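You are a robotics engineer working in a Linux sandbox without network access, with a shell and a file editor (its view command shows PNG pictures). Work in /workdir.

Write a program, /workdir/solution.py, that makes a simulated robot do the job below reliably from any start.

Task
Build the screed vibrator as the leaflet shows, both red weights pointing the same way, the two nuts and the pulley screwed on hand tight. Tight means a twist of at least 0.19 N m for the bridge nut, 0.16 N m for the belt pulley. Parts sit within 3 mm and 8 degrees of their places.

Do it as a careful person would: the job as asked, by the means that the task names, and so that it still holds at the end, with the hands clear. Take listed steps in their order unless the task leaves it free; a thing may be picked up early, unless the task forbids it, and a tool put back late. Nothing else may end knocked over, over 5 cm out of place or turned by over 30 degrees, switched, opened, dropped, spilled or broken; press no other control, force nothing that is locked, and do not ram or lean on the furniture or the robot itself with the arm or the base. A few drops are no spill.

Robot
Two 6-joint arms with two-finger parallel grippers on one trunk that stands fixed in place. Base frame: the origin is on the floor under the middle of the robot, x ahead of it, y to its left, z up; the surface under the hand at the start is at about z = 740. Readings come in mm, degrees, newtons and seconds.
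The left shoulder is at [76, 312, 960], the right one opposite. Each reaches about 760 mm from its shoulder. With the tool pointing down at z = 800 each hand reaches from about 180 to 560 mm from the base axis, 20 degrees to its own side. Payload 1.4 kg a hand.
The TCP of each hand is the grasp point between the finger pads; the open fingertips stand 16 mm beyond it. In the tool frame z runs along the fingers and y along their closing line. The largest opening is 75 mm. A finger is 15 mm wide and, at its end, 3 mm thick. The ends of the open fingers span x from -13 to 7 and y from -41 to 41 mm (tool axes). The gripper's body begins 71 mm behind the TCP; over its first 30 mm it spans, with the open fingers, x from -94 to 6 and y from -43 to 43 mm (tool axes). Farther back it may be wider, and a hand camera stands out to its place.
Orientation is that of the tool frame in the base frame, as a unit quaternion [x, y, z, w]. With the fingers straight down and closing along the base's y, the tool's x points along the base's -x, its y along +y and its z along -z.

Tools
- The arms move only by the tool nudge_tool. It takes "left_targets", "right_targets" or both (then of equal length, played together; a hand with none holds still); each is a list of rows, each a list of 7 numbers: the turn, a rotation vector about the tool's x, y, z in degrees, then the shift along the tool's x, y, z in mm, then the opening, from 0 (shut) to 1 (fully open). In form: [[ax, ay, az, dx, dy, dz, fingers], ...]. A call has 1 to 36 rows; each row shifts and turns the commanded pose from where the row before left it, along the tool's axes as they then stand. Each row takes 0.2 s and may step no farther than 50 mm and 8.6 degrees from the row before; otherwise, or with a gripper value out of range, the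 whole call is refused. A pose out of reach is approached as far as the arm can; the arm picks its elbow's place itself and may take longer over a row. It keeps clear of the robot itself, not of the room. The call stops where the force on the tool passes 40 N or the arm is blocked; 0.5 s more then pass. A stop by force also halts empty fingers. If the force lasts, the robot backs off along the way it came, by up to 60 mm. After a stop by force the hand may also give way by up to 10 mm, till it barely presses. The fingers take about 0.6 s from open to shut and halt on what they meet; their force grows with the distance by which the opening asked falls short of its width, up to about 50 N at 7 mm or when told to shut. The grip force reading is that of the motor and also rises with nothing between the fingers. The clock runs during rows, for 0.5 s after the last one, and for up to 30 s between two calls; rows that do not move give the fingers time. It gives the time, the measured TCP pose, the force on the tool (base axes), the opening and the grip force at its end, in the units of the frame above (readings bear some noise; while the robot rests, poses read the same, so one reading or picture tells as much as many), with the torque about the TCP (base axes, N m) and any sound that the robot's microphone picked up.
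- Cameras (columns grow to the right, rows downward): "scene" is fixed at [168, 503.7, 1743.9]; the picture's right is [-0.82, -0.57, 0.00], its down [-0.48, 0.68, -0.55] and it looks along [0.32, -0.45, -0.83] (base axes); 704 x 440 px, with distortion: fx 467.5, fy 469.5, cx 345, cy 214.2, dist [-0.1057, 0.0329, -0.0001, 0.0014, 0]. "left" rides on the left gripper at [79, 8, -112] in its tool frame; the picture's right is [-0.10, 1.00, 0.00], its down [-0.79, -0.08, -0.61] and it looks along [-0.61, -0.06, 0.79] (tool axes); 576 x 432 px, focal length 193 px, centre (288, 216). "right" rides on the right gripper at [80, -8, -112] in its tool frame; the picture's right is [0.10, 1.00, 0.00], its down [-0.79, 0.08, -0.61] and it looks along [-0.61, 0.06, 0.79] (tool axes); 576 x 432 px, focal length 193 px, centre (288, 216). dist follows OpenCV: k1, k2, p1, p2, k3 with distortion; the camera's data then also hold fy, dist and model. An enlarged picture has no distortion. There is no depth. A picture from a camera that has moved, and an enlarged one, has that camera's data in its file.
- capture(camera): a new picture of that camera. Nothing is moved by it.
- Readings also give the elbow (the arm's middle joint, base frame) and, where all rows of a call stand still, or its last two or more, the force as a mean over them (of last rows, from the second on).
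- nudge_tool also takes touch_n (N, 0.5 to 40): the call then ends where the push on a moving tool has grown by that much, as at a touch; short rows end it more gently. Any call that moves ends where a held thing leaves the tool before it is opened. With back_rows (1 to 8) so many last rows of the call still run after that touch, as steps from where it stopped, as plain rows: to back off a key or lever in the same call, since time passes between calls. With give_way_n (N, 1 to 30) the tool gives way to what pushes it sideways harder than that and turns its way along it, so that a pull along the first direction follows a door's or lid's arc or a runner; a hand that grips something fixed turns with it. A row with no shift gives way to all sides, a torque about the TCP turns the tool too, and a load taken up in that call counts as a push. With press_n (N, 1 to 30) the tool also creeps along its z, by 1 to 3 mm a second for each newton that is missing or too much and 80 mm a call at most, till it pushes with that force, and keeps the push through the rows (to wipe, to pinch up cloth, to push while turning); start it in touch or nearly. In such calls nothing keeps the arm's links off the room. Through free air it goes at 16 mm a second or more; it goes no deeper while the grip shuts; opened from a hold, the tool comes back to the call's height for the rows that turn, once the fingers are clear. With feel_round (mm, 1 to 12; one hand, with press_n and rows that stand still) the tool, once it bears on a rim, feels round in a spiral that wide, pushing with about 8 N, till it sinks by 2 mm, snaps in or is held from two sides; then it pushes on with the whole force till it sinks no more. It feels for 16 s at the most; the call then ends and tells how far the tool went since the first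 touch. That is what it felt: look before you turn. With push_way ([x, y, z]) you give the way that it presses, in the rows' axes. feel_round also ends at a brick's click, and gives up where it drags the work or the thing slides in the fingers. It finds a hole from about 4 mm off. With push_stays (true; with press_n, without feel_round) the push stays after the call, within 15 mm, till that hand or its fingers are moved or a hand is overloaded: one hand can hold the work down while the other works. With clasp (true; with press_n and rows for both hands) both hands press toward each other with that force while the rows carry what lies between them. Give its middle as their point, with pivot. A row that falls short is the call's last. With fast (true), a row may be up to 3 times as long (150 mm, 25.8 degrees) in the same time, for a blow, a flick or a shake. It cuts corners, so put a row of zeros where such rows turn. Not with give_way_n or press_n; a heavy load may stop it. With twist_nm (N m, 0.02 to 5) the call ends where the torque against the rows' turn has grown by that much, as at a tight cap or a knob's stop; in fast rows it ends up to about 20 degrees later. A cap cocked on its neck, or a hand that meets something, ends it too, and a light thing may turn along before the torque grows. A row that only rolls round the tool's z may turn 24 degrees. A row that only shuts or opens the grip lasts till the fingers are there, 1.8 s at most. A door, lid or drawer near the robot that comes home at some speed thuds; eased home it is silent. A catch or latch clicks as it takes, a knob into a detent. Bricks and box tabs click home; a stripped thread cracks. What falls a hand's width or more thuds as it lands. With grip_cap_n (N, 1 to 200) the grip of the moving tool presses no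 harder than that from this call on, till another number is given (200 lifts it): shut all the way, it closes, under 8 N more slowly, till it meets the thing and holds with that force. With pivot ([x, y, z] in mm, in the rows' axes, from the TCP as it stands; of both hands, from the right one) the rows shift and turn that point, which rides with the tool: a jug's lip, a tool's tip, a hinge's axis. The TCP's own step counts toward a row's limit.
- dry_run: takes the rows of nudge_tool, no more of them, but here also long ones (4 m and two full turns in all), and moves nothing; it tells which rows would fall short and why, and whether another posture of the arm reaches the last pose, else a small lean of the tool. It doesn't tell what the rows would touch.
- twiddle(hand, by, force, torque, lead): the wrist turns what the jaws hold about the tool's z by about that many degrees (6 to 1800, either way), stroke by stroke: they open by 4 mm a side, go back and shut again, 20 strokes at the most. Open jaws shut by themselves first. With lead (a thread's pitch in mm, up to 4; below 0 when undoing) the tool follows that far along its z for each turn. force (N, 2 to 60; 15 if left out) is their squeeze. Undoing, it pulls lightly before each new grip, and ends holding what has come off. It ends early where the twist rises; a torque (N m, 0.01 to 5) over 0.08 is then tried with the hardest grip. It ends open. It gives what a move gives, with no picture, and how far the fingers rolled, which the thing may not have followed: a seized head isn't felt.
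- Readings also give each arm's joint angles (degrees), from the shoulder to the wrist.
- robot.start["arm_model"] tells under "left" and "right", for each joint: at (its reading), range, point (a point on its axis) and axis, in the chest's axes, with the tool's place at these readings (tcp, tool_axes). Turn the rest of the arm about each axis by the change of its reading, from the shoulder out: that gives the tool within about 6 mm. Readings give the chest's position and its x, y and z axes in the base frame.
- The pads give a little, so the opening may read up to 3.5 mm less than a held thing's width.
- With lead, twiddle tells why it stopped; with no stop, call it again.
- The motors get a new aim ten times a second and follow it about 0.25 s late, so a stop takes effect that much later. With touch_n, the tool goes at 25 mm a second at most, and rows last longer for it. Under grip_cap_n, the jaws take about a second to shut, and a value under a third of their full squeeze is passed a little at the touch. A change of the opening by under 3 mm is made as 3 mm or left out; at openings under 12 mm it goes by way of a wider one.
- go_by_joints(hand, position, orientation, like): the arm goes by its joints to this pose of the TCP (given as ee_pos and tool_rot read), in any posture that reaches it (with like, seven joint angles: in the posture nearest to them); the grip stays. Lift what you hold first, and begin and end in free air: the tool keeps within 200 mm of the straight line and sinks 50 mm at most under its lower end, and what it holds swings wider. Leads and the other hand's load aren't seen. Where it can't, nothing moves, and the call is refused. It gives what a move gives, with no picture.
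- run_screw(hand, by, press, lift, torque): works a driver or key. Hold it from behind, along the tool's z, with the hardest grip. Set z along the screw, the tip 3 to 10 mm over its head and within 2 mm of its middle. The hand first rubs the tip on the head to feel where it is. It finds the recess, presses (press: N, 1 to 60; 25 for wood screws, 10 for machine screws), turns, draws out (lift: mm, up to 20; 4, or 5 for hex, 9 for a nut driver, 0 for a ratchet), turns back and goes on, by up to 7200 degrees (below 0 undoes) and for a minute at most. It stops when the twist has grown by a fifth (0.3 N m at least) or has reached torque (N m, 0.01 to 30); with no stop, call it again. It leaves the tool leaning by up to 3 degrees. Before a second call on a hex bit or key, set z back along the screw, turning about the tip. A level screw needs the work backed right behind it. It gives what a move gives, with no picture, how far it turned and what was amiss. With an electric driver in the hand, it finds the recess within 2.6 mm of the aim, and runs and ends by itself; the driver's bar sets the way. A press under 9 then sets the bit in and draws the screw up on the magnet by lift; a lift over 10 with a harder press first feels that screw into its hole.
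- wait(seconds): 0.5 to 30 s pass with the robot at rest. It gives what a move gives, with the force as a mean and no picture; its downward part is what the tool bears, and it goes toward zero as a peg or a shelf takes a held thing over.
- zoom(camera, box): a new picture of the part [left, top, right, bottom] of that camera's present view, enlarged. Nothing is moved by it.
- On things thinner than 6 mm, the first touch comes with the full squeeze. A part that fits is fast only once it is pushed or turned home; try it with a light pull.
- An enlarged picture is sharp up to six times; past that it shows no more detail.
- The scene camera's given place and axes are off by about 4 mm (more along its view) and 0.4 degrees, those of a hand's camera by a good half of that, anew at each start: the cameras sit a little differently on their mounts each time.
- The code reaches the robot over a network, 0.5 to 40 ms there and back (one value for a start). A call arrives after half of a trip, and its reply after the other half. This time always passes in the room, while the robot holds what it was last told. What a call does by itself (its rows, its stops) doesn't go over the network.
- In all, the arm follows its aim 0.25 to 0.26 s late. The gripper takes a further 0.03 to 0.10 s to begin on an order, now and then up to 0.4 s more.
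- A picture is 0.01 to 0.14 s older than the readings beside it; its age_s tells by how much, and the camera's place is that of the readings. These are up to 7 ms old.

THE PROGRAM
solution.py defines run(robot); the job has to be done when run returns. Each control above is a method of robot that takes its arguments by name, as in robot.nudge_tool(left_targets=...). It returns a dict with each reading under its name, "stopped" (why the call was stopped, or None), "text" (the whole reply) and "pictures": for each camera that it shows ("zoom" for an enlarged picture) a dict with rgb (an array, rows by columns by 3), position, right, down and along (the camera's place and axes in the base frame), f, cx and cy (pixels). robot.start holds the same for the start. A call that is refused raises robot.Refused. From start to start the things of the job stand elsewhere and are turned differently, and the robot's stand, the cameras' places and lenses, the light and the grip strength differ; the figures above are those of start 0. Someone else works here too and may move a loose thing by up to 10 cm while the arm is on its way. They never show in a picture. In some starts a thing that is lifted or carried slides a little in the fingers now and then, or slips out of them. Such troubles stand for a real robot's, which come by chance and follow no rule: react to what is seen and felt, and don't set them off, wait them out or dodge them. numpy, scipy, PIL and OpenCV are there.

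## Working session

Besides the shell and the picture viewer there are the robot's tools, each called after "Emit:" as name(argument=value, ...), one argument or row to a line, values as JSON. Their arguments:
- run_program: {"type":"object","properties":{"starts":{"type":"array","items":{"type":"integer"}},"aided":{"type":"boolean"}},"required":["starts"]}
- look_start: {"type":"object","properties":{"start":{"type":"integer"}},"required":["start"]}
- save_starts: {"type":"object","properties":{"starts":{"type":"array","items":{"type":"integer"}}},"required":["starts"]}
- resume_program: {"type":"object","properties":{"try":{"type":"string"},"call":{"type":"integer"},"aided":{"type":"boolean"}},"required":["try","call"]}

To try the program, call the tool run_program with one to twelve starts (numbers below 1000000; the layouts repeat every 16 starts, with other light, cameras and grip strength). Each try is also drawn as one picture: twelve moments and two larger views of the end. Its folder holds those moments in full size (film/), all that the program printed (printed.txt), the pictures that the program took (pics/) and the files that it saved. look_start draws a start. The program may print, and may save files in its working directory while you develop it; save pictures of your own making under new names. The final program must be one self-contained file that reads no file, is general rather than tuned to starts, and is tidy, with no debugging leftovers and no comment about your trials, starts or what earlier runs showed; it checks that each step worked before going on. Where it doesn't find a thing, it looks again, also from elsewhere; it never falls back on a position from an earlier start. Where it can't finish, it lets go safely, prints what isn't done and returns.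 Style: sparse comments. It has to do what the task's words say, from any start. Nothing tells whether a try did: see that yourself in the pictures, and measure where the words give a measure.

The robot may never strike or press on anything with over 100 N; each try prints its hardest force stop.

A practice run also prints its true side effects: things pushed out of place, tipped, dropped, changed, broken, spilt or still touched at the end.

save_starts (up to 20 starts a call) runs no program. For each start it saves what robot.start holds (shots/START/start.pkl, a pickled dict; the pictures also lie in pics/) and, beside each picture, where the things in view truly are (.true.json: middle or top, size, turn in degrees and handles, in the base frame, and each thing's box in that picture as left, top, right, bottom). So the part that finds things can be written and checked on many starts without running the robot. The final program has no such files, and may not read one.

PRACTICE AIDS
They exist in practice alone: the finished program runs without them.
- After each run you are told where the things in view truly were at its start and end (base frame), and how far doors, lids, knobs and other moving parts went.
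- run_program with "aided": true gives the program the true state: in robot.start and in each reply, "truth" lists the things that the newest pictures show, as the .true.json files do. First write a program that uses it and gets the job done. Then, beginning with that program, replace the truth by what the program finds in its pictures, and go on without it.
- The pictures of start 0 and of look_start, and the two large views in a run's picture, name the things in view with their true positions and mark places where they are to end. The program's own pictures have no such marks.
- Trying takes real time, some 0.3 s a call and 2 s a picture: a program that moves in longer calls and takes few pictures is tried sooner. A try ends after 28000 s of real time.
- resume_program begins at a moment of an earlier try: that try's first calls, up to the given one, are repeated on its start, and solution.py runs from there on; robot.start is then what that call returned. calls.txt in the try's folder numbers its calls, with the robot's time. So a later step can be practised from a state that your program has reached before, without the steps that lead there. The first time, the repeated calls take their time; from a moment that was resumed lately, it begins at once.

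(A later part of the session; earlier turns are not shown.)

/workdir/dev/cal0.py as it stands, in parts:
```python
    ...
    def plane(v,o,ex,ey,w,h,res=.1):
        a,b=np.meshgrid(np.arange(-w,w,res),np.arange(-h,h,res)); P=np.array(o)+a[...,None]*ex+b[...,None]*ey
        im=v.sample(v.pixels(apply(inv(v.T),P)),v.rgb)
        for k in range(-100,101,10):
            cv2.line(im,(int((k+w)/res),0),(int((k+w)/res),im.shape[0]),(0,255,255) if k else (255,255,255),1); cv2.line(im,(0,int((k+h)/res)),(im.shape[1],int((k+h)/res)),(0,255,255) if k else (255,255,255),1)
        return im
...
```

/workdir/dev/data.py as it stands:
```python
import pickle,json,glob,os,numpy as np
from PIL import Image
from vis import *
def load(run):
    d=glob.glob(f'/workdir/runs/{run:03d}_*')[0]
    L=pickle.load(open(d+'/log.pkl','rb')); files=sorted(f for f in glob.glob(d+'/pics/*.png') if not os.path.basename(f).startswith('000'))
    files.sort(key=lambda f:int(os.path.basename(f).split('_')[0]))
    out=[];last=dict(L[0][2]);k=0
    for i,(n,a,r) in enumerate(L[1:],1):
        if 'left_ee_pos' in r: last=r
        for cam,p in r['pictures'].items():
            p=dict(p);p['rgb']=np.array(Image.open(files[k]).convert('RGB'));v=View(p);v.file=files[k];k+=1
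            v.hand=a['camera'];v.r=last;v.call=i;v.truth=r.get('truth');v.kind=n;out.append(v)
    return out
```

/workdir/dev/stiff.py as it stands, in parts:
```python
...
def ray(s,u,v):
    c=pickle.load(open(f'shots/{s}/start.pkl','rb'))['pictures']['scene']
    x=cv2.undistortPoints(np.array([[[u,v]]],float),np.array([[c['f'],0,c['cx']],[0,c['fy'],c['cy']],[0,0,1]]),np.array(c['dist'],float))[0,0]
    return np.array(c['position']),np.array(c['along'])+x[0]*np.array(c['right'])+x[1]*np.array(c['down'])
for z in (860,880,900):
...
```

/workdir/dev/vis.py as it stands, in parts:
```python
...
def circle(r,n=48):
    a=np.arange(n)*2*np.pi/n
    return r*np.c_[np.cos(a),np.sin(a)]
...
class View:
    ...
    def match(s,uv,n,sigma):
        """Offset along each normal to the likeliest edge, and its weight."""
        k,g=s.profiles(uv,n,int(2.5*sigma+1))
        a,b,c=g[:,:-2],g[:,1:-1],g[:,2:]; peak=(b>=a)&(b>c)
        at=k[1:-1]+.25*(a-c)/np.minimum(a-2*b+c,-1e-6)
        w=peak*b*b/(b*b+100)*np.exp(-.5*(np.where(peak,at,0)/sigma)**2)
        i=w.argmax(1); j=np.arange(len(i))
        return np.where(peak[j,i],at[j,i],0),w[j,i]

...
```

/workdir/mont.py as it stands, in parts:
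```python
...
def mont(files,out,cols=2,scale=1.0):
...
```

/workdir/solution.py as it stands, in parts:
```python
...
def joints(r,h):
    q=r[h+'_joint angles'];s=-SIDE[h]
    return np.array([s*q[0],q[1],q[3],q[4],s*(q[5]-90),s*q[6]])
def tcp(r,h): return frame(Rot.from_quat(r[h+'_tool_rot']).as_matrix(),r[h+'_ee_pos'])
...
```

View /workdir/v/a.png

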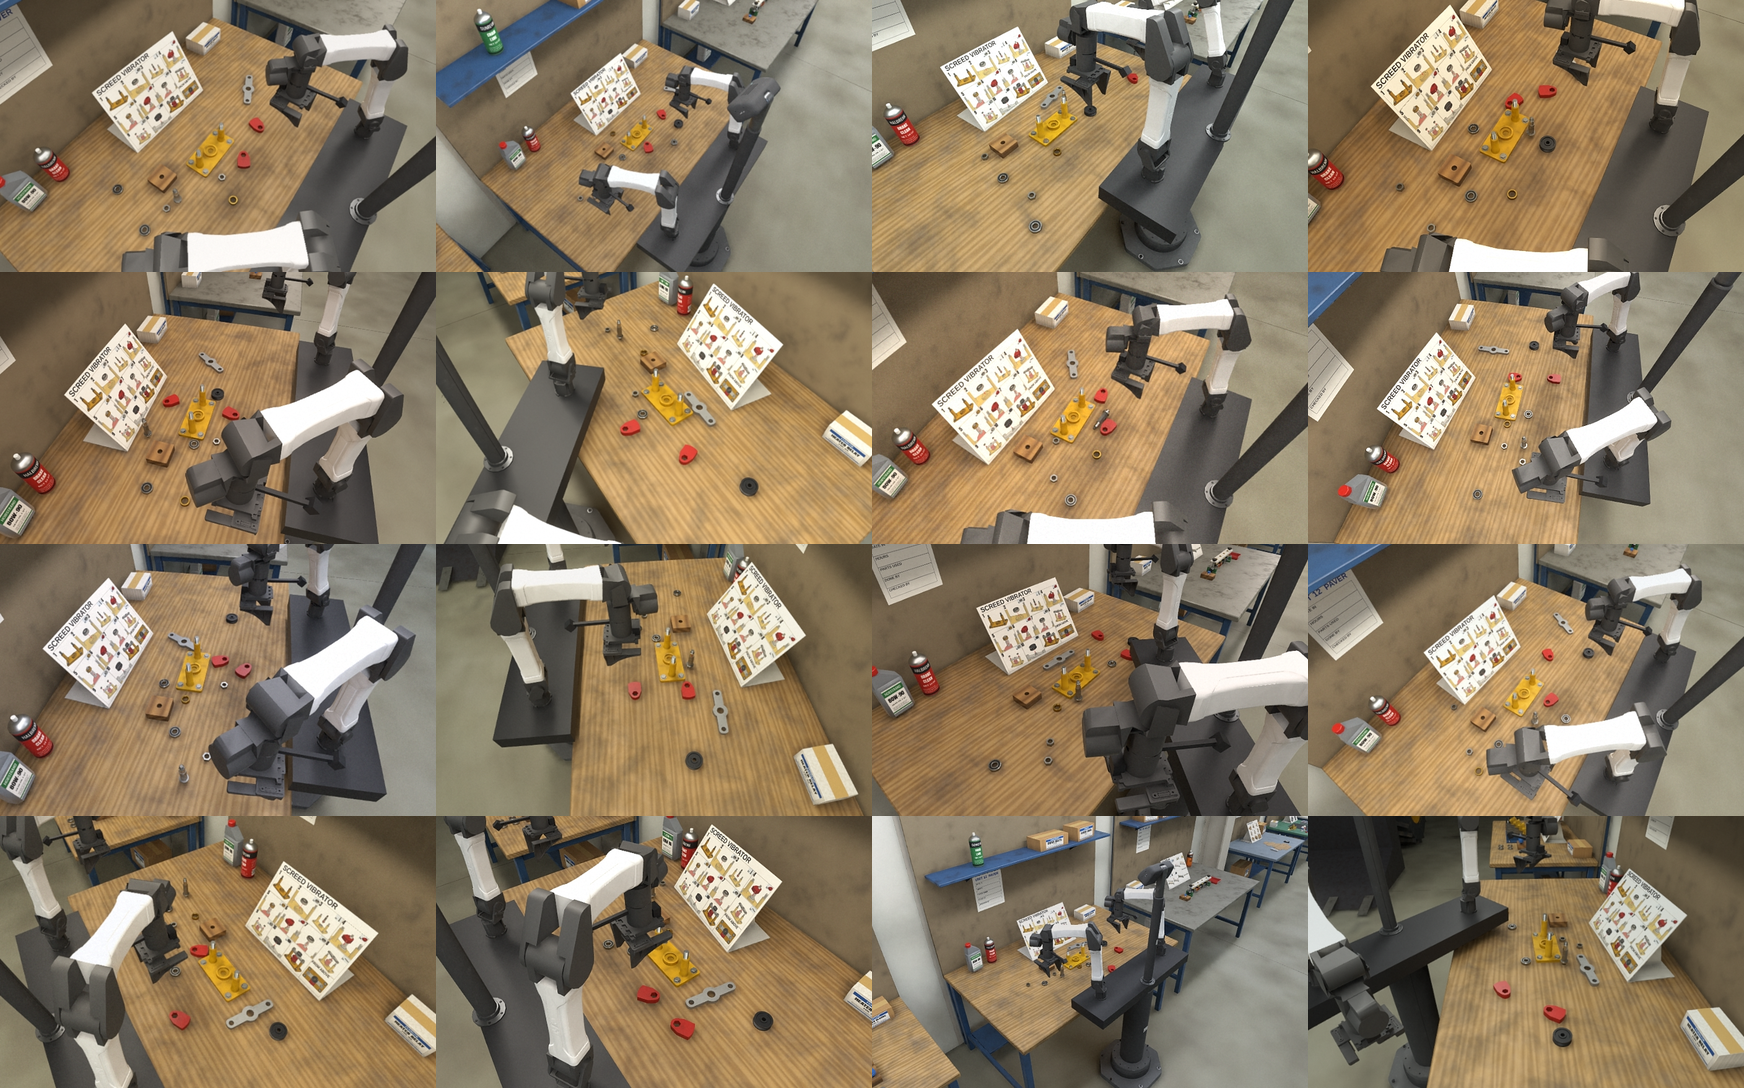

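```bash
mkdir -p /workdir/src && cd /workdir/src && cat > a_geo.py <<'E'
"""Assembles the screed vibrator with two soft arms, guided by their hand cameras.

Poses are 4x4 matrices in mm and degrees. The arms' joint offsets are calibrated on the
fixed base plate, and every fine move is corrected from edge fits of the parts' outlines.
"""
from dataclasses import dataclass, field
from itertools import product

import cv2
import numpy as np
from scipy.optimize import least_squares
from scipy.spatial import ConvexHull
from scipy.spatial.transform import Rotation

SIDE = {"left": 1, "right": -1}
NOMINAL_BENCH = 740.0
UP = np.array([0.0, 0.0, 1.0])


class Trouble(Exception):
    """A step did not work out."""


# ---------------------------------------------------------------- frames and kinematics

def cos_sin(angle):
    return np.cos(np.radians(angle)), np.sin(np.radians(angle))


def rx(angle):
    c, s = cos_sin(angle)
    return np.array([[1, 0, 0], [0, c, -s], [0, s, c]])


def ry(angle):
    c, s = cos_sin(angle)
    return np.array([[c, 0, s], [0, 1, 0], [-s, 0, c]])


def rz(angle):
    c, s = cos_sin(angle)
    return np.array([[c, -s, 0], [s, c, 0], [0, 0, 1]])


def rot(vector):
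    return cv2.Rodrigues(np.radians(np.asarray(vector, float)))[0]


def rotvec(T):
    return Rotation.from_matrix(T[:3, :3]).as_rotvec(degrees=True)


def frame(R=None, p=(0, 0, 0)):
    T = np.eye(4)
    if R is not None:
        T[:3, :3] = R
    T[:3, 3] = p
    return T


def shift(x=0.0, y=0.0, z=0.0):
    return frame(p=(x, y, z))


def spin(angle):
    return frame(rz(angle))


def inv(T):
    return frame(T[:3, :3].T, -T[:3, :3].T @ T[:3, 3])


def apply(T, points):
    return np.asarray(points, float) @ T[:3, :3].T + T[:3, 3]


def norm(v):
    return float(np.linalg.norm(v))


def wrap(angle, period=360):
    return (angle + period / 2) % period - period / 2


def bearing_of(v):
    return float(np.degrees(np.arctan2(v[1], v[0])))


def lean_of(T):
    return float(np.degrees(np.arccos(np.clip(T[2, 2], -1, 1))))


def upright(T):
    axis = np.cross(T[:3, 2], UP)
    return frame(rot(axis / max(norm(axis), 1e-9) * lean_of(T)) @ T[:3, :3], T[:3, 3])


def tool_axes(heading, tilt, roll=0):
    """Fingers down, then tilted to point along the heading; the camera trails."""
    return rz(heading) @ ry(180 - tilt) @ rz(roll)


def between(A, B, step, turn):
    """Poses from A (left out) to B, at most step and turn apart."""
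    D = inv(A) @ B
    v = rotvec(D)
    n = int(max(1, np.ceil(norm(D[:3, 3]) / step), np.ceil(norm(v) / turn)))
    return [A @ frame(rot(v * i / n), D[:3, 3] * i / n) for i in range(1, n + 1)]


UPPER_ARM, FOREARM, WRIST, HAND = 264.0, np.array([-60.0, 0, 245]), 74.0, np.array([44, 0, 166.4])


def shoulder(side):
    return np.array([60.0, 300.0 * side, 960.0])


def forward(side, q):
    pitch = ry(q[1] + q[2] + q[3])
    R = pitch @ rx(q[4]) @ rz(q[5])
    p = (20, 0, 0) + UPPER_ARM * ry(q[1])[:, 2] + ry(q[1] + q[2]) @ FOREARM + WRIST * pitch[:, 2] + R @ HAND
    return frame(rz(q[0]), shoulder(side)) @ frame(R, p)


def inverse(side, T):
    """Joint angles for a tool pose; beyond reach the elbow comes out straight."""
    w = T[:3, 3] - T[:3, :3] @ HAND - shoulder(side)
    swing = bearing_of(w)
    M = rz(-swing) @ T[:3, :3]
    pitch = np.arctan2(M[0, 2], M[2, 2]) % (2 * np.pi)
    r, z = np.hypot(w[0], w[1]) - 20 - WRIST * np.sin(pitch), w[2] - WRIST * np.cos(pitch)
    fore = norm(FOREARM)
    bend = np.arccos(np.clip((r * r + z * z - UPPER_ARM ** 2 - fore ** 2) / (2 * UPPER_ARM * fore), -1, 1))
    lift = np.arctan2(r, z) - np.arctan2(fore * np.sin(bend), UPPER_ARM + fore * np.cos(bend))
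    elbow = bend + np.arctan2(-FOREARM[0], FOREARM[2])
    rest = lift, elbow, pitch - lift - elbow, -np.arcsin(np.clip(M[1, 2], -1, 1)), np.arctan2(M[1, 0], M[1, 1])
    return np.array([swing, *np.degrees(rest)])


def joint_margin(q):
    low, high = (-140, -80, 24, -85, -82, -114), (140, 112, 165, 85, 82, 114)
    return float(min((q - low).min(), (high - q).min()))


E
cat > b_shapes.py <<'E'
# ---------------------------------------------------------------- shapes

def arc(radius, start, stop, count):
    return radius * np.column_stack(cos_sin(np.linspace(start, stop, count)))


def hexagon(flats, turn=0):
    return arc(flats / np.sqrt(3), turn, turn + 300, 6)


def rounded(hx, hy, radius):
    corner = arc(radius, 0, 90, 5) + (hx - radius, hy - radius)
    return np.vstack([corner, corner[::-1] * (-1, 1), -corner, corner[::-1] * (1, -1)])


class Outline:
    """A circle (given by its radius) or a convex polygon around the origin."""

    def __init__(self, form):
        self.radius = float(form) if np.isscalar(form) else None
        self.xy = arc(form, 0, 352.5, 48) if self.radius else np.array(form, float)
        self.sides = np.roll(self.xy, -1, 0) - self.xy
        self.lengths = np.hypot(*self.sides.T)
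        self.extent = np.hypot(*self.xy.T).max()
        dense = self.along(self.lengths.sum() / 400)[0]
        angles = np.arctan2(dense[:, 1], dense[:, 0])
        self.polar = np.sort(angles), np.hypot(*dense.T)[np.argsort(angles)]

    def along(self, step):
        ends = np.r_[0, np.cumsum(self.lengths)]
        n = max(12, int(ends[-1] / step))
        if self.radius:
            unit = arc(1, 0, 360 - 360 / n, n)
            return self.radius * unit, unit[:, ::-1] * (-1, 1)
        t = (np.arange(n) + 0.5) / n * ends[-1]
        i = np.searchsorted(ends, t) - 1
        way = self.sides[i] / self.lengths[i, None]
        return self.xy[i] + way * (t - ends[i])[:, None], way

    def depth(self, x, y):
        return (self.radius or np.interp(np.arctan2(y, x), *self.polar)) - np.hypot(x, y)


class Solid:
    """Upright prism. Edges to fit: t(op), b(ottom), s(ides), and the bore's top (i) and bottom (j)."""

    def __init__(self, form, z0, z1, bore=None, at=(0, 0), edges="tbsij", step=1.5):
        self.outer, self.bore = Outline(form), None if bore is None else Outline(bore)
        self.z0, self.z1, self.at, self.edges, self.step = z0, z1, np.array(at, float), edges, step
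        points, ways = [np.zeros((0, 3))], [np.zeros((0, 3))]
        for key, outline, z in (("t", self.outer, z1), ("b", self.outer, z0), ("i", self.bore, z1), ("j", self.bore, z0)):
            if key in edges and outline:
                p, d = outline.along(step)
                points.append(np.c_[p + self.at, np.full(len(p), z)])
                ways.append(np.c_[d, np.zeros(len(p))])
        self.points, self.ways = np.vstack(points), np.vstack(ways)

    def samples(self, eye):
        if "s" not in self.edges:
            return self.points, self.ways
        e, xy = eye[:2] - self.at, self.outer.xy
        if self.outer.radius:
            half = np.degrees(np.arccos(min(1, self.outer.radius / max(norm(e), 1e-6))))
            xy = arc(self.outer.radius, bearing_of(e) - half, bearing_of(e) + half, 2)
        elif len(xy) != 6:
            seen = np.arctan2((xy - e) @ (-e[1], e[0]), (e - xy) @ e)
            xy = xy[[seen.argmin(), seen.argmax()]]
        n = max(2, int((self.z1 - self.z0) / self.step))
        z = self.z0 + (np.arange(n) + 0.5) / n * (self.z1 - self.z0)
        sides = np.c_[np.repeat(xy + self.at, n, 0), np.tile(z, len(xy))]
        return np.vstack([self.points, sides]), np.vstack([self.ways, np.tile(UP, (len(sides), 1))])

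    def hides(self, points, eye):
        ray = eye - points
        rise = np.where(abs(ray[:, 2]) < 1e-6, 1e-6, ray[:, 2])
        ta, tb = (self.z0 + 0.15 - points[:, 2]) / rise, (self.z1 - 0.15 - points[:, 2]) / rise
        p, run = points[:, :2] - self.at, (ray[:, :2] ** 2).sum(1) + 1e-9
        middle = -(p * ray[:, :2]).sum(1) / run
        miss = ((p + middle[:, None] * ray[:, :2]) ** 2).sum(1)
        half = np.sqrt(np.maximum(0, self.outer.extent ** 2 - miss) / run)
        t0 = np.maximum(np.clip(np.minimum(ta, tb), 0, 1), middle - half)
        t1 = np.minimum(np.clip(np.maximum(ta, tb), 0, 1), middle + half)
        k, hidden = np.flatnonzero(t1 > t0), np.zeros(len(points), bool)
        if len(k):
            t = t0[k, None] + (t1 - t0)[k, None] * np.linspace(0, 1, 9)
            x, y = p[k, :1] + t * ray[k, :1], p[k, 1:] + t * ray[k, 1:2]
            inside = self.outer.depth(x, y) > 0.25
            if self.bore:
                inside &= self.bore.depth(x, y) < -0.25
            hidden[k] = inside.any(1)
        return hidden


class Wire:
    """A polyline of edges that hides nothing."""

    def __init__(self, corners, step=1.2):
        corners = np.array(corners, float)
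        sides = np.diff(corners, axis=0)
        lengths = np.linalg.norm(sides, axis=1)
        counts = np.maximum(4, lengths / step).astype(int)
        self.points = np.vstack([a + d * (np.arange(n)[:, None] + 0.5) / n for a, d, n in zip(corners, sides, counts)])
        self.ways = np.repeat(sides / lengths[:, None], counts, 0)

    def samples(self, eye):
        return self.points, self.ways

    def hides(self, points, eye):
        return np.zeros(len(points), bool)


class Hull:
    """A convex body that only hides."""

    def __init__(self, corners):
        self.planes = np.unique(ConvexHull(corners).equations.round(6), axis=0)

    def hides(self, points, eye):
        a = points @ self.planes[:, :3].T + self.planes[:, 3]
        b = self.planes[:, :3] @ eye + self.planes[:, 3]
        t = a / np.where(a == b, 1e-9, a - b)
        enter = np.where((a > 0) & (b <= 0), t, 0).max(1)
        leave = np.where((a <= 0) & (b > 0), t, 1).min(1)
        return (enter < leave) & ~((a > 0) & (b > 0)).any(1)


def box(hx, hy, z0, z1, radius=0.0, at=(0, 0)):
    """An obstacle with rounded upright edges: pose, half sizes, radius."""
    return shift(*at, (z0 + z1) / 2), (hx, hy, (z1 - z0) / 2), radius


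def drum(radius, z0, z1, at=(0, 0)):
    return box(radius, radius, z0, z1, radius, at)


@dataclass(eq=False)
class Kind:
    name: str
    shape: list
    boxes: list
    height: float
    period: int = 0          # turn that maps it onto itself; 0 if round
    width: float = 0.0       # between the fingers
    tip: float = 3.0         # height of the fingertips on it
    grip_at: tuple = (0, 0)
    grip_turns: tuple = ()   # headings of the hand, in its axes; any if empty
    middle: tuple = (0, 0)
    radius: float = field(init=False)

    def __post_init__(self):
        self.radius = max(np.hypot(*(s.outer.xy + s.at - self.middle).T).max() for s in self.shape)


POST_Y, STUD_TOP, BRIDGE_LEVEL, SEAT_FLOOR = 72.0, 118.7, 89.8, 18.5
POSTS = [(0, -POST_Y), (0, POST_Y)]


def base_shape():
    shape = [Solid(rounded(50, 100, 8.6), 0, 11.7, edges="tb", step=4),
             Solid(26.9, 11.7, 24.7, bore=20.35, edges="tbi", step=3),
             Solid(20.35, 11.7, SEAT_FLOOR, bore=10.9, edges="ti", step=3)]
    shape += [Solid(12.1, 11.7, 12.7, at=at, edges="t", step=3) for at in product((-35, 35), (-82, 82))]
    for at in POSTS:
        shape += [Solid(12.9, 17.7, BRIDGE_LEVEL, at=at, edges="ts", step=3),
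                  Solid(15.9, 11.7, 12.7, at=at, edges="b", step=4),
                  Solid(7.9, BRIDGE_LEVEL, STUD_TOP - 1.5, at=at, edges="bs", step=2),
                  Solid(6.4, STUD_TOP - 1.5, STUD_TOP, at=at, edges="t", step=2)]
    return shape


def bridge_shape():
    corner = arc(12, 0, 90, 4) + (4, 4)
    arm = np.vstack([corner, [(-54, 16), (-54, -16)], corner[::-1] * (1, -1)])
    return [Solid(26.9, 0, 14, bore=12.9, edges="tbi", step=2),
            *(Solid(arm * s, 0, 14, bore=8.47, at=(POST_Y * s, 0), edges="tbi", step=2) for s in (-1, 1))]


WEIGHT_OUTLINE = np.vstack([[(24, -11.8)], arc(18.1, 31.4, 148.6, 7), [(-24, -11.8)], arc(52, 242.5, 297.5, 9)])
SIXTHS = tuple(range(0, 360, 60))

BASE = Kind("base", base_shape(),
            [box(50, 100, 0, 13, 8), drum(27, 0, 24.7), *(drum(7, 0, 22, at) for at in product((-35, 35), (-82, 82))),
             *(drum(13, 0, BRIDGE_LEVEL, at) for at in POSTS), *(drum(8, 0, STUD_TOP, at) for at in POSTS)], 11.7, 180)
BEARING = Kind("bearing",
               [Solid(20, 0, 10.8, bore=8.7, edges="t", step=2), Solid(16.94, 10.8, 12, bore=12, edges="ti"),
                Solid(9.36, 10.8, 12, bore=8.7, edges="t")],
               [drum(20, 0, 12)], 12, width=40, tip=5)
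SHAFT = Kind("shaft",
             [Solid(8.45, 0, 12, edges="s"), Solid(15, 12, 16, edges="tb"), Solid(hexagon(19.2), 16, 68.6, edges="tbs"),
              Solid(8.45, 68.6, 90, edges="tbs"), Solid(6, 90, 100.5, edges="bs"), Solid(4.5, 100.5, 102, edges="t")],
             [drum(15, 0, 16), drum(11, 0, 69), drum(8.5, 0, 102)], 102, 60, width=19.2, tip=52, grip_turns=SIXTHS)
WEIGHT = Kind("weight", [Solid(WEIGHT_OUTLINE, 0, 18, bore=hexagon(19.7))],
              [box(24, 21, 0, 18, 4, (0, -31)), drum(18.1, 0, 18)], 18, 360,
              width=48, tip=4, grip_at=(0, -24), grip_turns=(90, 270), middle=(0, -17))
SPACER = Kind("spacer", [Solid(16, 0, 12.4, bore=11.64, edges="tbsj"), Solid(15.3, 12.4, 13, bore=12.16, edges="i")],
              [drum(16, 0, 13)], 13, width=32)
BRIDGE = Kind("bridge", bridge_shape(), [box(88, 16, 0, 14, 12), drum(27, 0, 14)], 14, 180,
              width=53.8, grip_turns=tuple(a + b for a in (0, 180) for b in (0, -12, 12, -24, 24)))
NUT = Kind("nut", [Solid(hexagon(24), 0, 13, bore=8.2, edges="ti", step=1)], [drum(13.5, 0, 13)], 13, 60,
           width=24, grip_turns=SIXTHS)
PULLEY = Kind("pulley",
              [Solid(28, 0, 4, edges="tbs"), Solid(18, 4, 16, edges=""), Solid(28, 16, 20, bore=22, edges="tbsi"),
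               Solid(22, 16, 17, edges=""), Solid(11, 17, 20, bore=6.3, edges="ti")],
              [drum(28, 0, 20)], 20, width=56, tip=2)
BLOCK = Kind("block", [Solid(rounded(40, 40, 2), 0, 30, bore=9, edges="tbsi", step=2.5)], [box(40, 40, 0, 30)], 30, 90)


# ---------------------------------------------------------------- the gripper

FULL_OPENING = 75.0
FINGER_LEVELS = (15.0, -13.0, -37.0, -47.0, -63.0)
FINGER_BACK = (-7.5, -40.0, -68.0, -94.0, -94.0)
FINGER_THICKNESS = (3.0, 7.6, 17.5, 24.0, 34.0)
FINGER_FRONT = 6.2


def finger_edges(opening):
    corners = np.array([(5.8, 17.2, -36), (5.8, 7.56, -12.7), (5.9, 2.7, 14.6), (5.9, 0, 14.6), (-7.4, 0, 14.6), (-38.1, 0, -29)])
    return [Wire((corners + (0, opening / 2 + 0.1, 0)) * (1, s, 1)) for s in (-1, 1)]


def gripper_hulls(opening):
    sections = [np.array(list(product((back - 1, FINGER_FRONT + 0.5), (opening / 2, opening / 2 + thick + 1), [z + 0.3])))
                for z, back, thick in zip(FINGER_LEVELS, FINGER_BACK, FINGER_THICKNESS)]
    hulls = [Hull(np.vstack([sections[i], sections[j]]) * (1, s, 1)) for i, j in ((0, 1), (1, 4)) for s in (-1, 1)]
    return hulls + [Hull(list(product((-94, 10), (-46, 46), (-62, -104)))), Hull(list(product((-76, -10), (-32, 32), (-104, -240))))]


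def shell(xs, ys, zs, step):
    axes = [np.linspace(a, b, int(abs(b - a) / step) + 2) for a, b in (xs, ys, zs)]
    grid = np.array(list(product(*axes)))
    return grid[((grid == grid.min(0)) | (grid == grid.max(0))).any(1)]


def finger_cloud():
    slices = []
    for z in (15, 11, 7, 2, -4, -11, -19, -28, -37, -47, -55):
        back, thick = (np.interp(-z, np.negative(FINGER_LEVELS), v) for v in (FINGER_BACK, FINGER_THICKNESS))
        slices.append(np.c_[np.unique(shell((back, FINGER_FRONT), (0, thick), (0, 0), 7 if z > 0 else 12)[:, :2], axis=0)])
        slices[-1] = np.c_[slices[-1], np.full(len(slices[-1]), z)]
    return np.vstack(slices)


FINGER_CLOUD = finger_cloud()
BODY_CLOUD = np.vstack([shell((-94, 8), (-43, 43), (-64, -101), 13), shell((-76, -12), (-32, 32), (-110, -250), 33),
                        shell((0, 70), (-8, 8), (-118, -134), 17), shell((72, 100), (-22, 22), (-106, -138), 15)])


def gripper_cloud(opening):
    finger = FINGER_CLOUD + (0, opening / 2, 0)
    return np.vstack([finger, finger * (1, -1, 1), BODY_CLOUD])


class Obstacles:
    def __init__(self, boxes, floor):
        poses, halves, radii = zip(*boxes)
        self.into, self.floor = np.array([inv(T) for T in poses]), floor
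        self.half, self.radius = np.array(halves, float)[:, None], np.array(radii, float)[:, None]

    def gaps(self, points, pick=slice(None)):
        into, radius = self.into[pick], self.radius[pick]
        d = abs(points @ into[:, :3, :3].transpose(0, 2, 1) + into[:, None, :3, 3]) - self.half[pick]
        x, y = d[..., 0] + radius, d[..., 1] + radius
        flat = np.hypot(np.maximum(x, 0), np.maximum(y, 0)) + np.minimum(np.maximum(x, y), 0) - radius
        return np.hypot(np.maximum(flat, 0), np.maximum(d[..., 2], 0)) + np.minimum(np.maximum(flat, d[..., 2]), 0)

    def clearance(self, points, enough=40.0):
        middle = (points.min(0) + points.max(0)) / 2
        near = self.gaps(middle[None])[:, 0] < np.linalg.norm(points - middle, axis=1).max() + enough
        return float(self.gaps(points, near).min(initial=enough))


E
cat > c_vision.py <<'E'
# ---------------------------------------------------------------- edge fitting

@dataclass
class Fit:
    pose: np.ndarray     # in the camera's frame
    quality: float       # share of the expected edges that are there
    seen: float = 0.0    # share of the unobstructed edges that are in view


def hidden_by(shape, points, eye):
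    return np.any([body.hides(points, eye) for body in shape], 0)


class View:
    """A picture; poses of things are in the camera's frame."""

    def __init__(self, picture):
        self.rgb, self.f = picture["rgb"], picture["f"]
        self.centre = np.array([picture["cx"], picture["cy"]]) - 0.5
        self.size = np.array(self.rgb.shape[1::-1])
        axes = np.array([picture["right"], picture["down"], picture["along"]], float).T
        self.told = frame(Rotation.from_matrix(axes).as_matrix(), picture["position"])
        self.image = cv2.GaussianBlur(np.sqrt(self.rgb.astype(np.float32) + 8) * 16, (0, 0), 0.8)
        self.blockers, self.joints, self.hand = [], None, None

    def pixels(self, X):
        return self.f * X[..., :2] / np.maximum(X[..., 2:], 1e-3) + self.centre

    def covers(self, X):
        uv = self.pixels(X)
        return (X[..., 2] > 20) & ((uv > 3) & (uv < self.size - 4)).all(-1)

    def shows(self, X, others=()):
        keep = self.covers(X)
        for shape, T in (*others, *self.blockers):
            keep[keep] = ~hidden_by(shape, apply(inv(T), X[keep]), inv(T)[:3, 3])
        return keep

    def sample(self, uv, image=None):
        uv = uv.astype(np.float32)
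        return cv2.remap(self.image if image is None else image, uv[..., 0], uv[..., 1],
                         cv2.INTER_LINEAR, borderMode=cv2.BORDER_REPLICATE)

    def edges(self, shape, T, others=()):
        """Visible edge points and directions of a shape, and the share of them that nothing else hides."""
        eye = inv(T)[:3, 3]
        points, ways = (np.vstack(a) for a in zip(*(body.samples(eye) for body in shape)))
        sight = (eye - points) / np.linalg.norm(eye - points, axis=1)[:, None]
        own = ~hidden_by(shape, points, eye) & (abs((sight * ways).sum(1)) < 0.98)
        keep = self.shows(apply(T, points[own]), others)
        return points[own][keep], ways[own][keep], keep.sum() / max(1, own.sum())

    def match(self, uv, normals, sigma):
        """Offset along each normal to the likeliest edge, and its weight."""
        reach = int(2.5 * sigma + 2)
        k = np.arange(-reach, reach + 0.1, 0.5)
        line, along = uv[:, None] + k[:, None] * normals[:, None], normals[:, None, ::-1] * (1, -1)
        profile = sum(self.sample(line + o * along) for o in (-1.5, 0, 1.5)) / 3
        slope = np.linalg.norm(profile[:, 2:] - profile[:, :-2], axis=2)
        a, b, c = slope[:, :-2], slope[:, 1:-1], slope[:, 2:]
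        peak = (b >= a) & (b > c)
        at = np.where(peak, k[2:-2] + 0.25 * (a - c) / np.minimum(a - 2 * b + c, -1e-6), 0)
        weight = peak * b * b / (b * b + 100) * np.exp(-0.5 * (at / sigma) ** 2)
        best = np.arange(len(uv)), weight.argmax(1)
        return at[best], weight[best]

    def refine(self, shape, T, spread, sigmas=(5, 4, 3, 2, 1.5, 1, 1), others=(), prior=None):
        """Fits a pose to the edges; spread is its prior's sigmas (turns, shifts) in the shape's axes."""
        prior, stiffness = T if prior is None else prior, np.diag(1 / np.square(np.array(spread, float)))
        for sigma in sigmas:
            points, ways, seen = self.edges(shape, T, others)
            if len(points) < 12:
                return Fit(T, 0.0)
            X = apply(T, points)
            uv = self.pixels(X)
            normals = (self.pixels(X + 0.2 * ways @ T[:3, :3].T) - uv)[:, ::-1] * (1, -1)
            normals /= np.linalg.norm(normals, axis=1)[:, None] + 1e-9
            offset, weight = self.match(uv, normals, sigma)
            pull = np.c_[normals, -(normals * X[:, :2]).sum(1) / X[:, 2]] * self.f / X[:, 2:] @ T[:3, :3]
            J, E, x = np.c_[np.radians(np.cross(points, pull)), pull], inv(T) @ prior, np.zeros(6)
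            back = stiffness @ np.r_[rotvec(E), E[:3, 3]]
            for _ in range(4):
                w = weight / (1 + ((offset - J @ x) / (0.5 * sigma)) ** 2) / (1 + sigma) ** 2
                x = np.linalg.solve(J.T @ (J * w[:, None]) + stiffness, J.T @ (w * offset) + back)
            T = T @ frame(rot(x[:3]), x[3:])
        return Fit(T, float(np.mean(np.minimum(1, 2 * weight) * (abs(offset - J @ x) < 1))), seen)

    def edge_field(self, plane, half, cell):
        """The picture resampled onto a plane, as doubled edge directions."""
        axis = np.arange(-int(half / cell), int(half / cell) + 1) * cell
        X = plane[:3, 3] + axis[None, :, None] * plane[:3, 0] + axis[:, None, None] * plane[:3, 1]
        pixels = cell * self.f / norm(plane[:3, 3])
        flat = self.sample(self.pixels(X), cv2.GaussianBlur(self.image, (0, 0), 0.45 * pixels) if pixels > 1.5 else None)
        gx, gy = (cv2.Sobel(flat, cv2.CV_32F, *d, scale=0.125) for d in ((1, 0), (0, 1)))
        xx, yy, xy = (gx * gx).sum(2), (gy * gy).sum(2), (gx * gy).sum(2)
        directions = np.dstack([xx - yy, 2 * xy]) * (self.covers(X) / (xx + yy + 150))[..., None]
        return cv2.GaussianBlur(directions.astype(np.float32), (0, 0), 0.8)

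    def search(self, shape, plane, poses, radius, cell, others=(), count=3):
        """Slides the shape, in each of the poses, along the plane; gives the best scores and poses."""
        eye, stamps = inv(plane)[:3, 3], []

        def flatten(P):
            return (eye + (P - eye) * (-eye[2] / np.minimum(P[:, 2] - eye[2], -1))[:, None])[:, :2]

        for T in poses:
            points, ways, seen = self.edges(shape, T, others)
            if len(points) >= 12:
                xy = flatten(apply(inv(plane) @ T, points))
                stamps.append((T, xy, flatten(apply(inv(plane) @ T, points + 0.1 * ways)) - xy))
        if not stamps:
            return []
        n = int(min(220, max(abs(xy).max() for _, xy, _ in stamps)) / cell) + 1
        directions, found = self.edge_field(plane, n * cell + radius, cell), []
        for T, xy, ways in stamps:
            stamp = np.zeros((2 * n + 1, 2 * n + 1, 2), np.float32)
            ij, doubled = np.clip(np.round(xy / cell).astype(int) + n, 0, 2 * n), 2 * np.arctan2(ways[:, 1], ways[:, 0])
            np.add.at(stamp, (ij[:, 1], ij[:, 0]), -np.c_[np.cos(doubled), np.sin(doubled)] / len(xy))
            score = cv2.matchTemplate(directions, stamp, cv2.TM_CCORR)
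            for _ in range(count if len(stamps) < 4 else 1):
                i, j = np.unravel_index(score.argmax(), score.shape)
                move = plane[:3, :2] @ ((j, i) - np.array(score.shape[::-1]) // 2) * cell
                found.append((float(score[i, j]), shift(*move) @ T))
                cv2.circle(score, (int(j), int(i)), 3, -1, -1)
        return sorted(found, key=lambda hit: -hit[0])[:count]

    def locate(self, kind, guess, radius, spread, turns=(0,), lifts=(0,), cell=0.7, others=(), count=3):
        """Finds a thing that stands about like guess, within radius and at one of the turns and lifts."""
        hits, middle = [], shift(*kind.middle)
        for lift in lifts:
            centred = guess @ middle @ shift(z=lift)
            poses = [centred @ spin(turn) @ inv(middle) for turn in turns]
            hits += self.search(kind.shape, centred @ shift(z=kind.height), poses, radius, cell, others, count)
        first = min(9.0, max(3.0, 1.5 * cell * self.f / norm(guess[:3, 3])))
        sigmas = (*np.geomspace(first, 1, 7), 1)
        fits = [self.refine(kind.shape, T, spread, sigmas, others) for _, T in sorted(hits, key=lambda hit: -hit[0])[:count]]
        return max(fits, key=lambda fit: fit.quality, default=Fit(guess, 0.0))


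E
cat > /workdir/build.py <<'E'
#!/usr/bin/env python3
"""build.py [main]  : dev build with dev/<main>.py appended;  build.py final : strip #DBG"""
import sys,glob,re,os
os.chdir('/workdir')
src=''.join(open(f).read() for f in sorted(glob.glob('src/*.py')))
mode=sys.argv[1] if len(sys.argv)>1 else 'lib'
open('dev/lib.py','w').write(src+open('dev/dbg.py').read())
if mode=='final':
    src=''.join(l for l in src.splitlines(True) if '#DBG' not in l).rstrip()+'\n'
    open('solution.py','w').write(src)
elif mode!='lib':
    open('solution.py','w').write(src+open('dev/dbg.py').read()+open(f'dev/{mode}.py').read())
E
cat > /workdir/dev/dbg.py <<'E'

# ======== development only ========
import pickle, os, time, glob, json
np.set_printoptions(precision=2,suppress=True,linewidth=170)
def draw(view,shape,T,im=None,scale=1.5,others=(),col=None):
    if im is None: im=cv2.resize(view.rgb,None,fx=scale,fy=scale,interpolation=cv2.INTER_CUBIC)
    P,D,_=view.edges(shape,T,others)
    if len(P):
        X=apply(T,P); uv=view.pixels(X); n=(view.pixels(X+.2*D@T[:3,:3].T)-uv)[:,::-1]*(1,-1); n/=np.linalg.norm(n,axis=1)[:,None]+1e-9
        d,w=view.match(uv,n,1.)
        for p,q in zip((uv+.5)*scale-.5,w): cv2.circle(im,tuple(np.round(p*16).astype(int)),14,col or ((0,255,0) if q>.3 else (255,0,255)),-1,cv2.LINE_AA,4)
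    return im
E
cd /workdir && python3 build.py && cat > dev/t1.py <<'E'
import sys;sys.path.insert(0,'/workdir/dev');sys.path.insert(0,'/workdir')
from lib import *
import data; from mont import mont
data.View=View
for s in range(16):
    d=pickle.load(open(f'/workdir/shots/{s}/start.pkl','rb'))
    o=[]
    for h in SIDE:
        T=data.tcp(d,h); q=inverse(SIDE[h],T); o+=[abs(q-data.joints(d,h)).max(),norm((forward(SIDE[h],q)-T))]
    print(s,np.array(o),d['chest position'],d['chest axes'][0])
print(len(gripper_cloud(40)))
V=[v for v in data.load(4) if v.kind=='zoom']; t=time.time(); Q=[]
rng=np.random.default_rng(0)
for v in V:
    B=frame(rz(rng.uniform(-10,10)),(520+rng.normal()*10,50+rng.normal()*10,740))
    v.blockers=[(gripper_hulls(75),inv(v.told)@data.tcp(v.r,v.hand))]
    v.fit=v.locate(BASE,inv(v.told)@B,55,(6,6,10,30,30,30),turns=range(-20,21,5),lifts=(-24,-12,0,12,24),cell=2.2,count=4); Q.append(v.fit.quality)
print(np.array(Q),(time.time()-t)/len(V))
k=np.argsort(Q)
mont([draw(V[i],BASE.shape,V[i].fit.pose,scale=1) for i in k[:6]],'/workdir/v/a.png',3)
E
python3 dev/t1.py
```

```text
0 [0.1  0.   0.11 0.  ] [0.0, 0.0, 960.0] [1.0, -0.0004, 0.0]
1 [0.09 0.   0.11 0.  ] [0.1, 0.0, 960.0] [1.0, -0.0004, 0.0]
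2 [0.04 0.   0.1  0.  ] [0.1, 0.0, 960.1] [1.0, 0.0, 0.0]
3 [0.11 0.   0.12 0.  ] [0.1, -0.0, 959.9] [1.0, -0.0004, 0.0]
4 [0.08 0.   0.08 0.  ] [-0.0, -0.1, 959.7] [1.0, -0.0004, 0.0]
5 [0.11 0.   0.11 0.  ] [0.1, 0.0, 959.9] [1.0, 0.0, 0.0]
6 [0.1  0.   0.06 0.  ] [-0.1, 0.0, 960.1] [1.0, -0.0004, 0.0]
7 [0.11 0.   0.09 0.  ] [0.1, -0.2, 960.0] [1.0, 0.0, 0.0]
8 [0.09 0.   0.13 0.  ] [0.0, -0.0, 960.1] [1.0, -0.0004, 0.0]
9 [0.05 0.   0.04 0.  ] [0.1, -0.0, 959.9] [1.0, -0.0004, 0.0]
10 [0.04 0.   0.1  0.  ] [0.1, -0.0, 959.8] [1.0, 0.0, 0.0]
11 [0.08 0.   0.08 0.  ] [0.1, 0.2, 959.9] [1.0, -0.0004, 0.0]
12 [0.07 0.   0.15 0.  ] [0.2, 0.1, 959.9] [1.0, -0.0004, 0.0]
13 [0.1  0.   0.06 0.  ] [0.0, 0.0, 960.1] [1.0, -0.0004, 0.0]
14 [0.12 0.   0.08 0.  ] [-0.1, -0.0, 960.2] [1.0, -0.0004, 0.0]
15 [0.09 0.   0.11 0.  ] [-0.0, -0.2, 959.9] [1.0, 0.0, 0.0]
704
[0.88 0.89 0.88 0.9  0.91 0.88 0.89 0.88 0.88 0.88 0.89 0.84 0.87 0.9  0.88 0.88 0.88 0.84 0.89 0.91 0.87 0.88 0.88 0.8  0.88 0.84 0.88 0.9  0.91 0.87 0.87 0.89 0.91
 0.88 0.91 0.36 0.86 0.86 0.83 0.84 0.86 0.86 0.83 0.9 ] 0.47630741921338166
```

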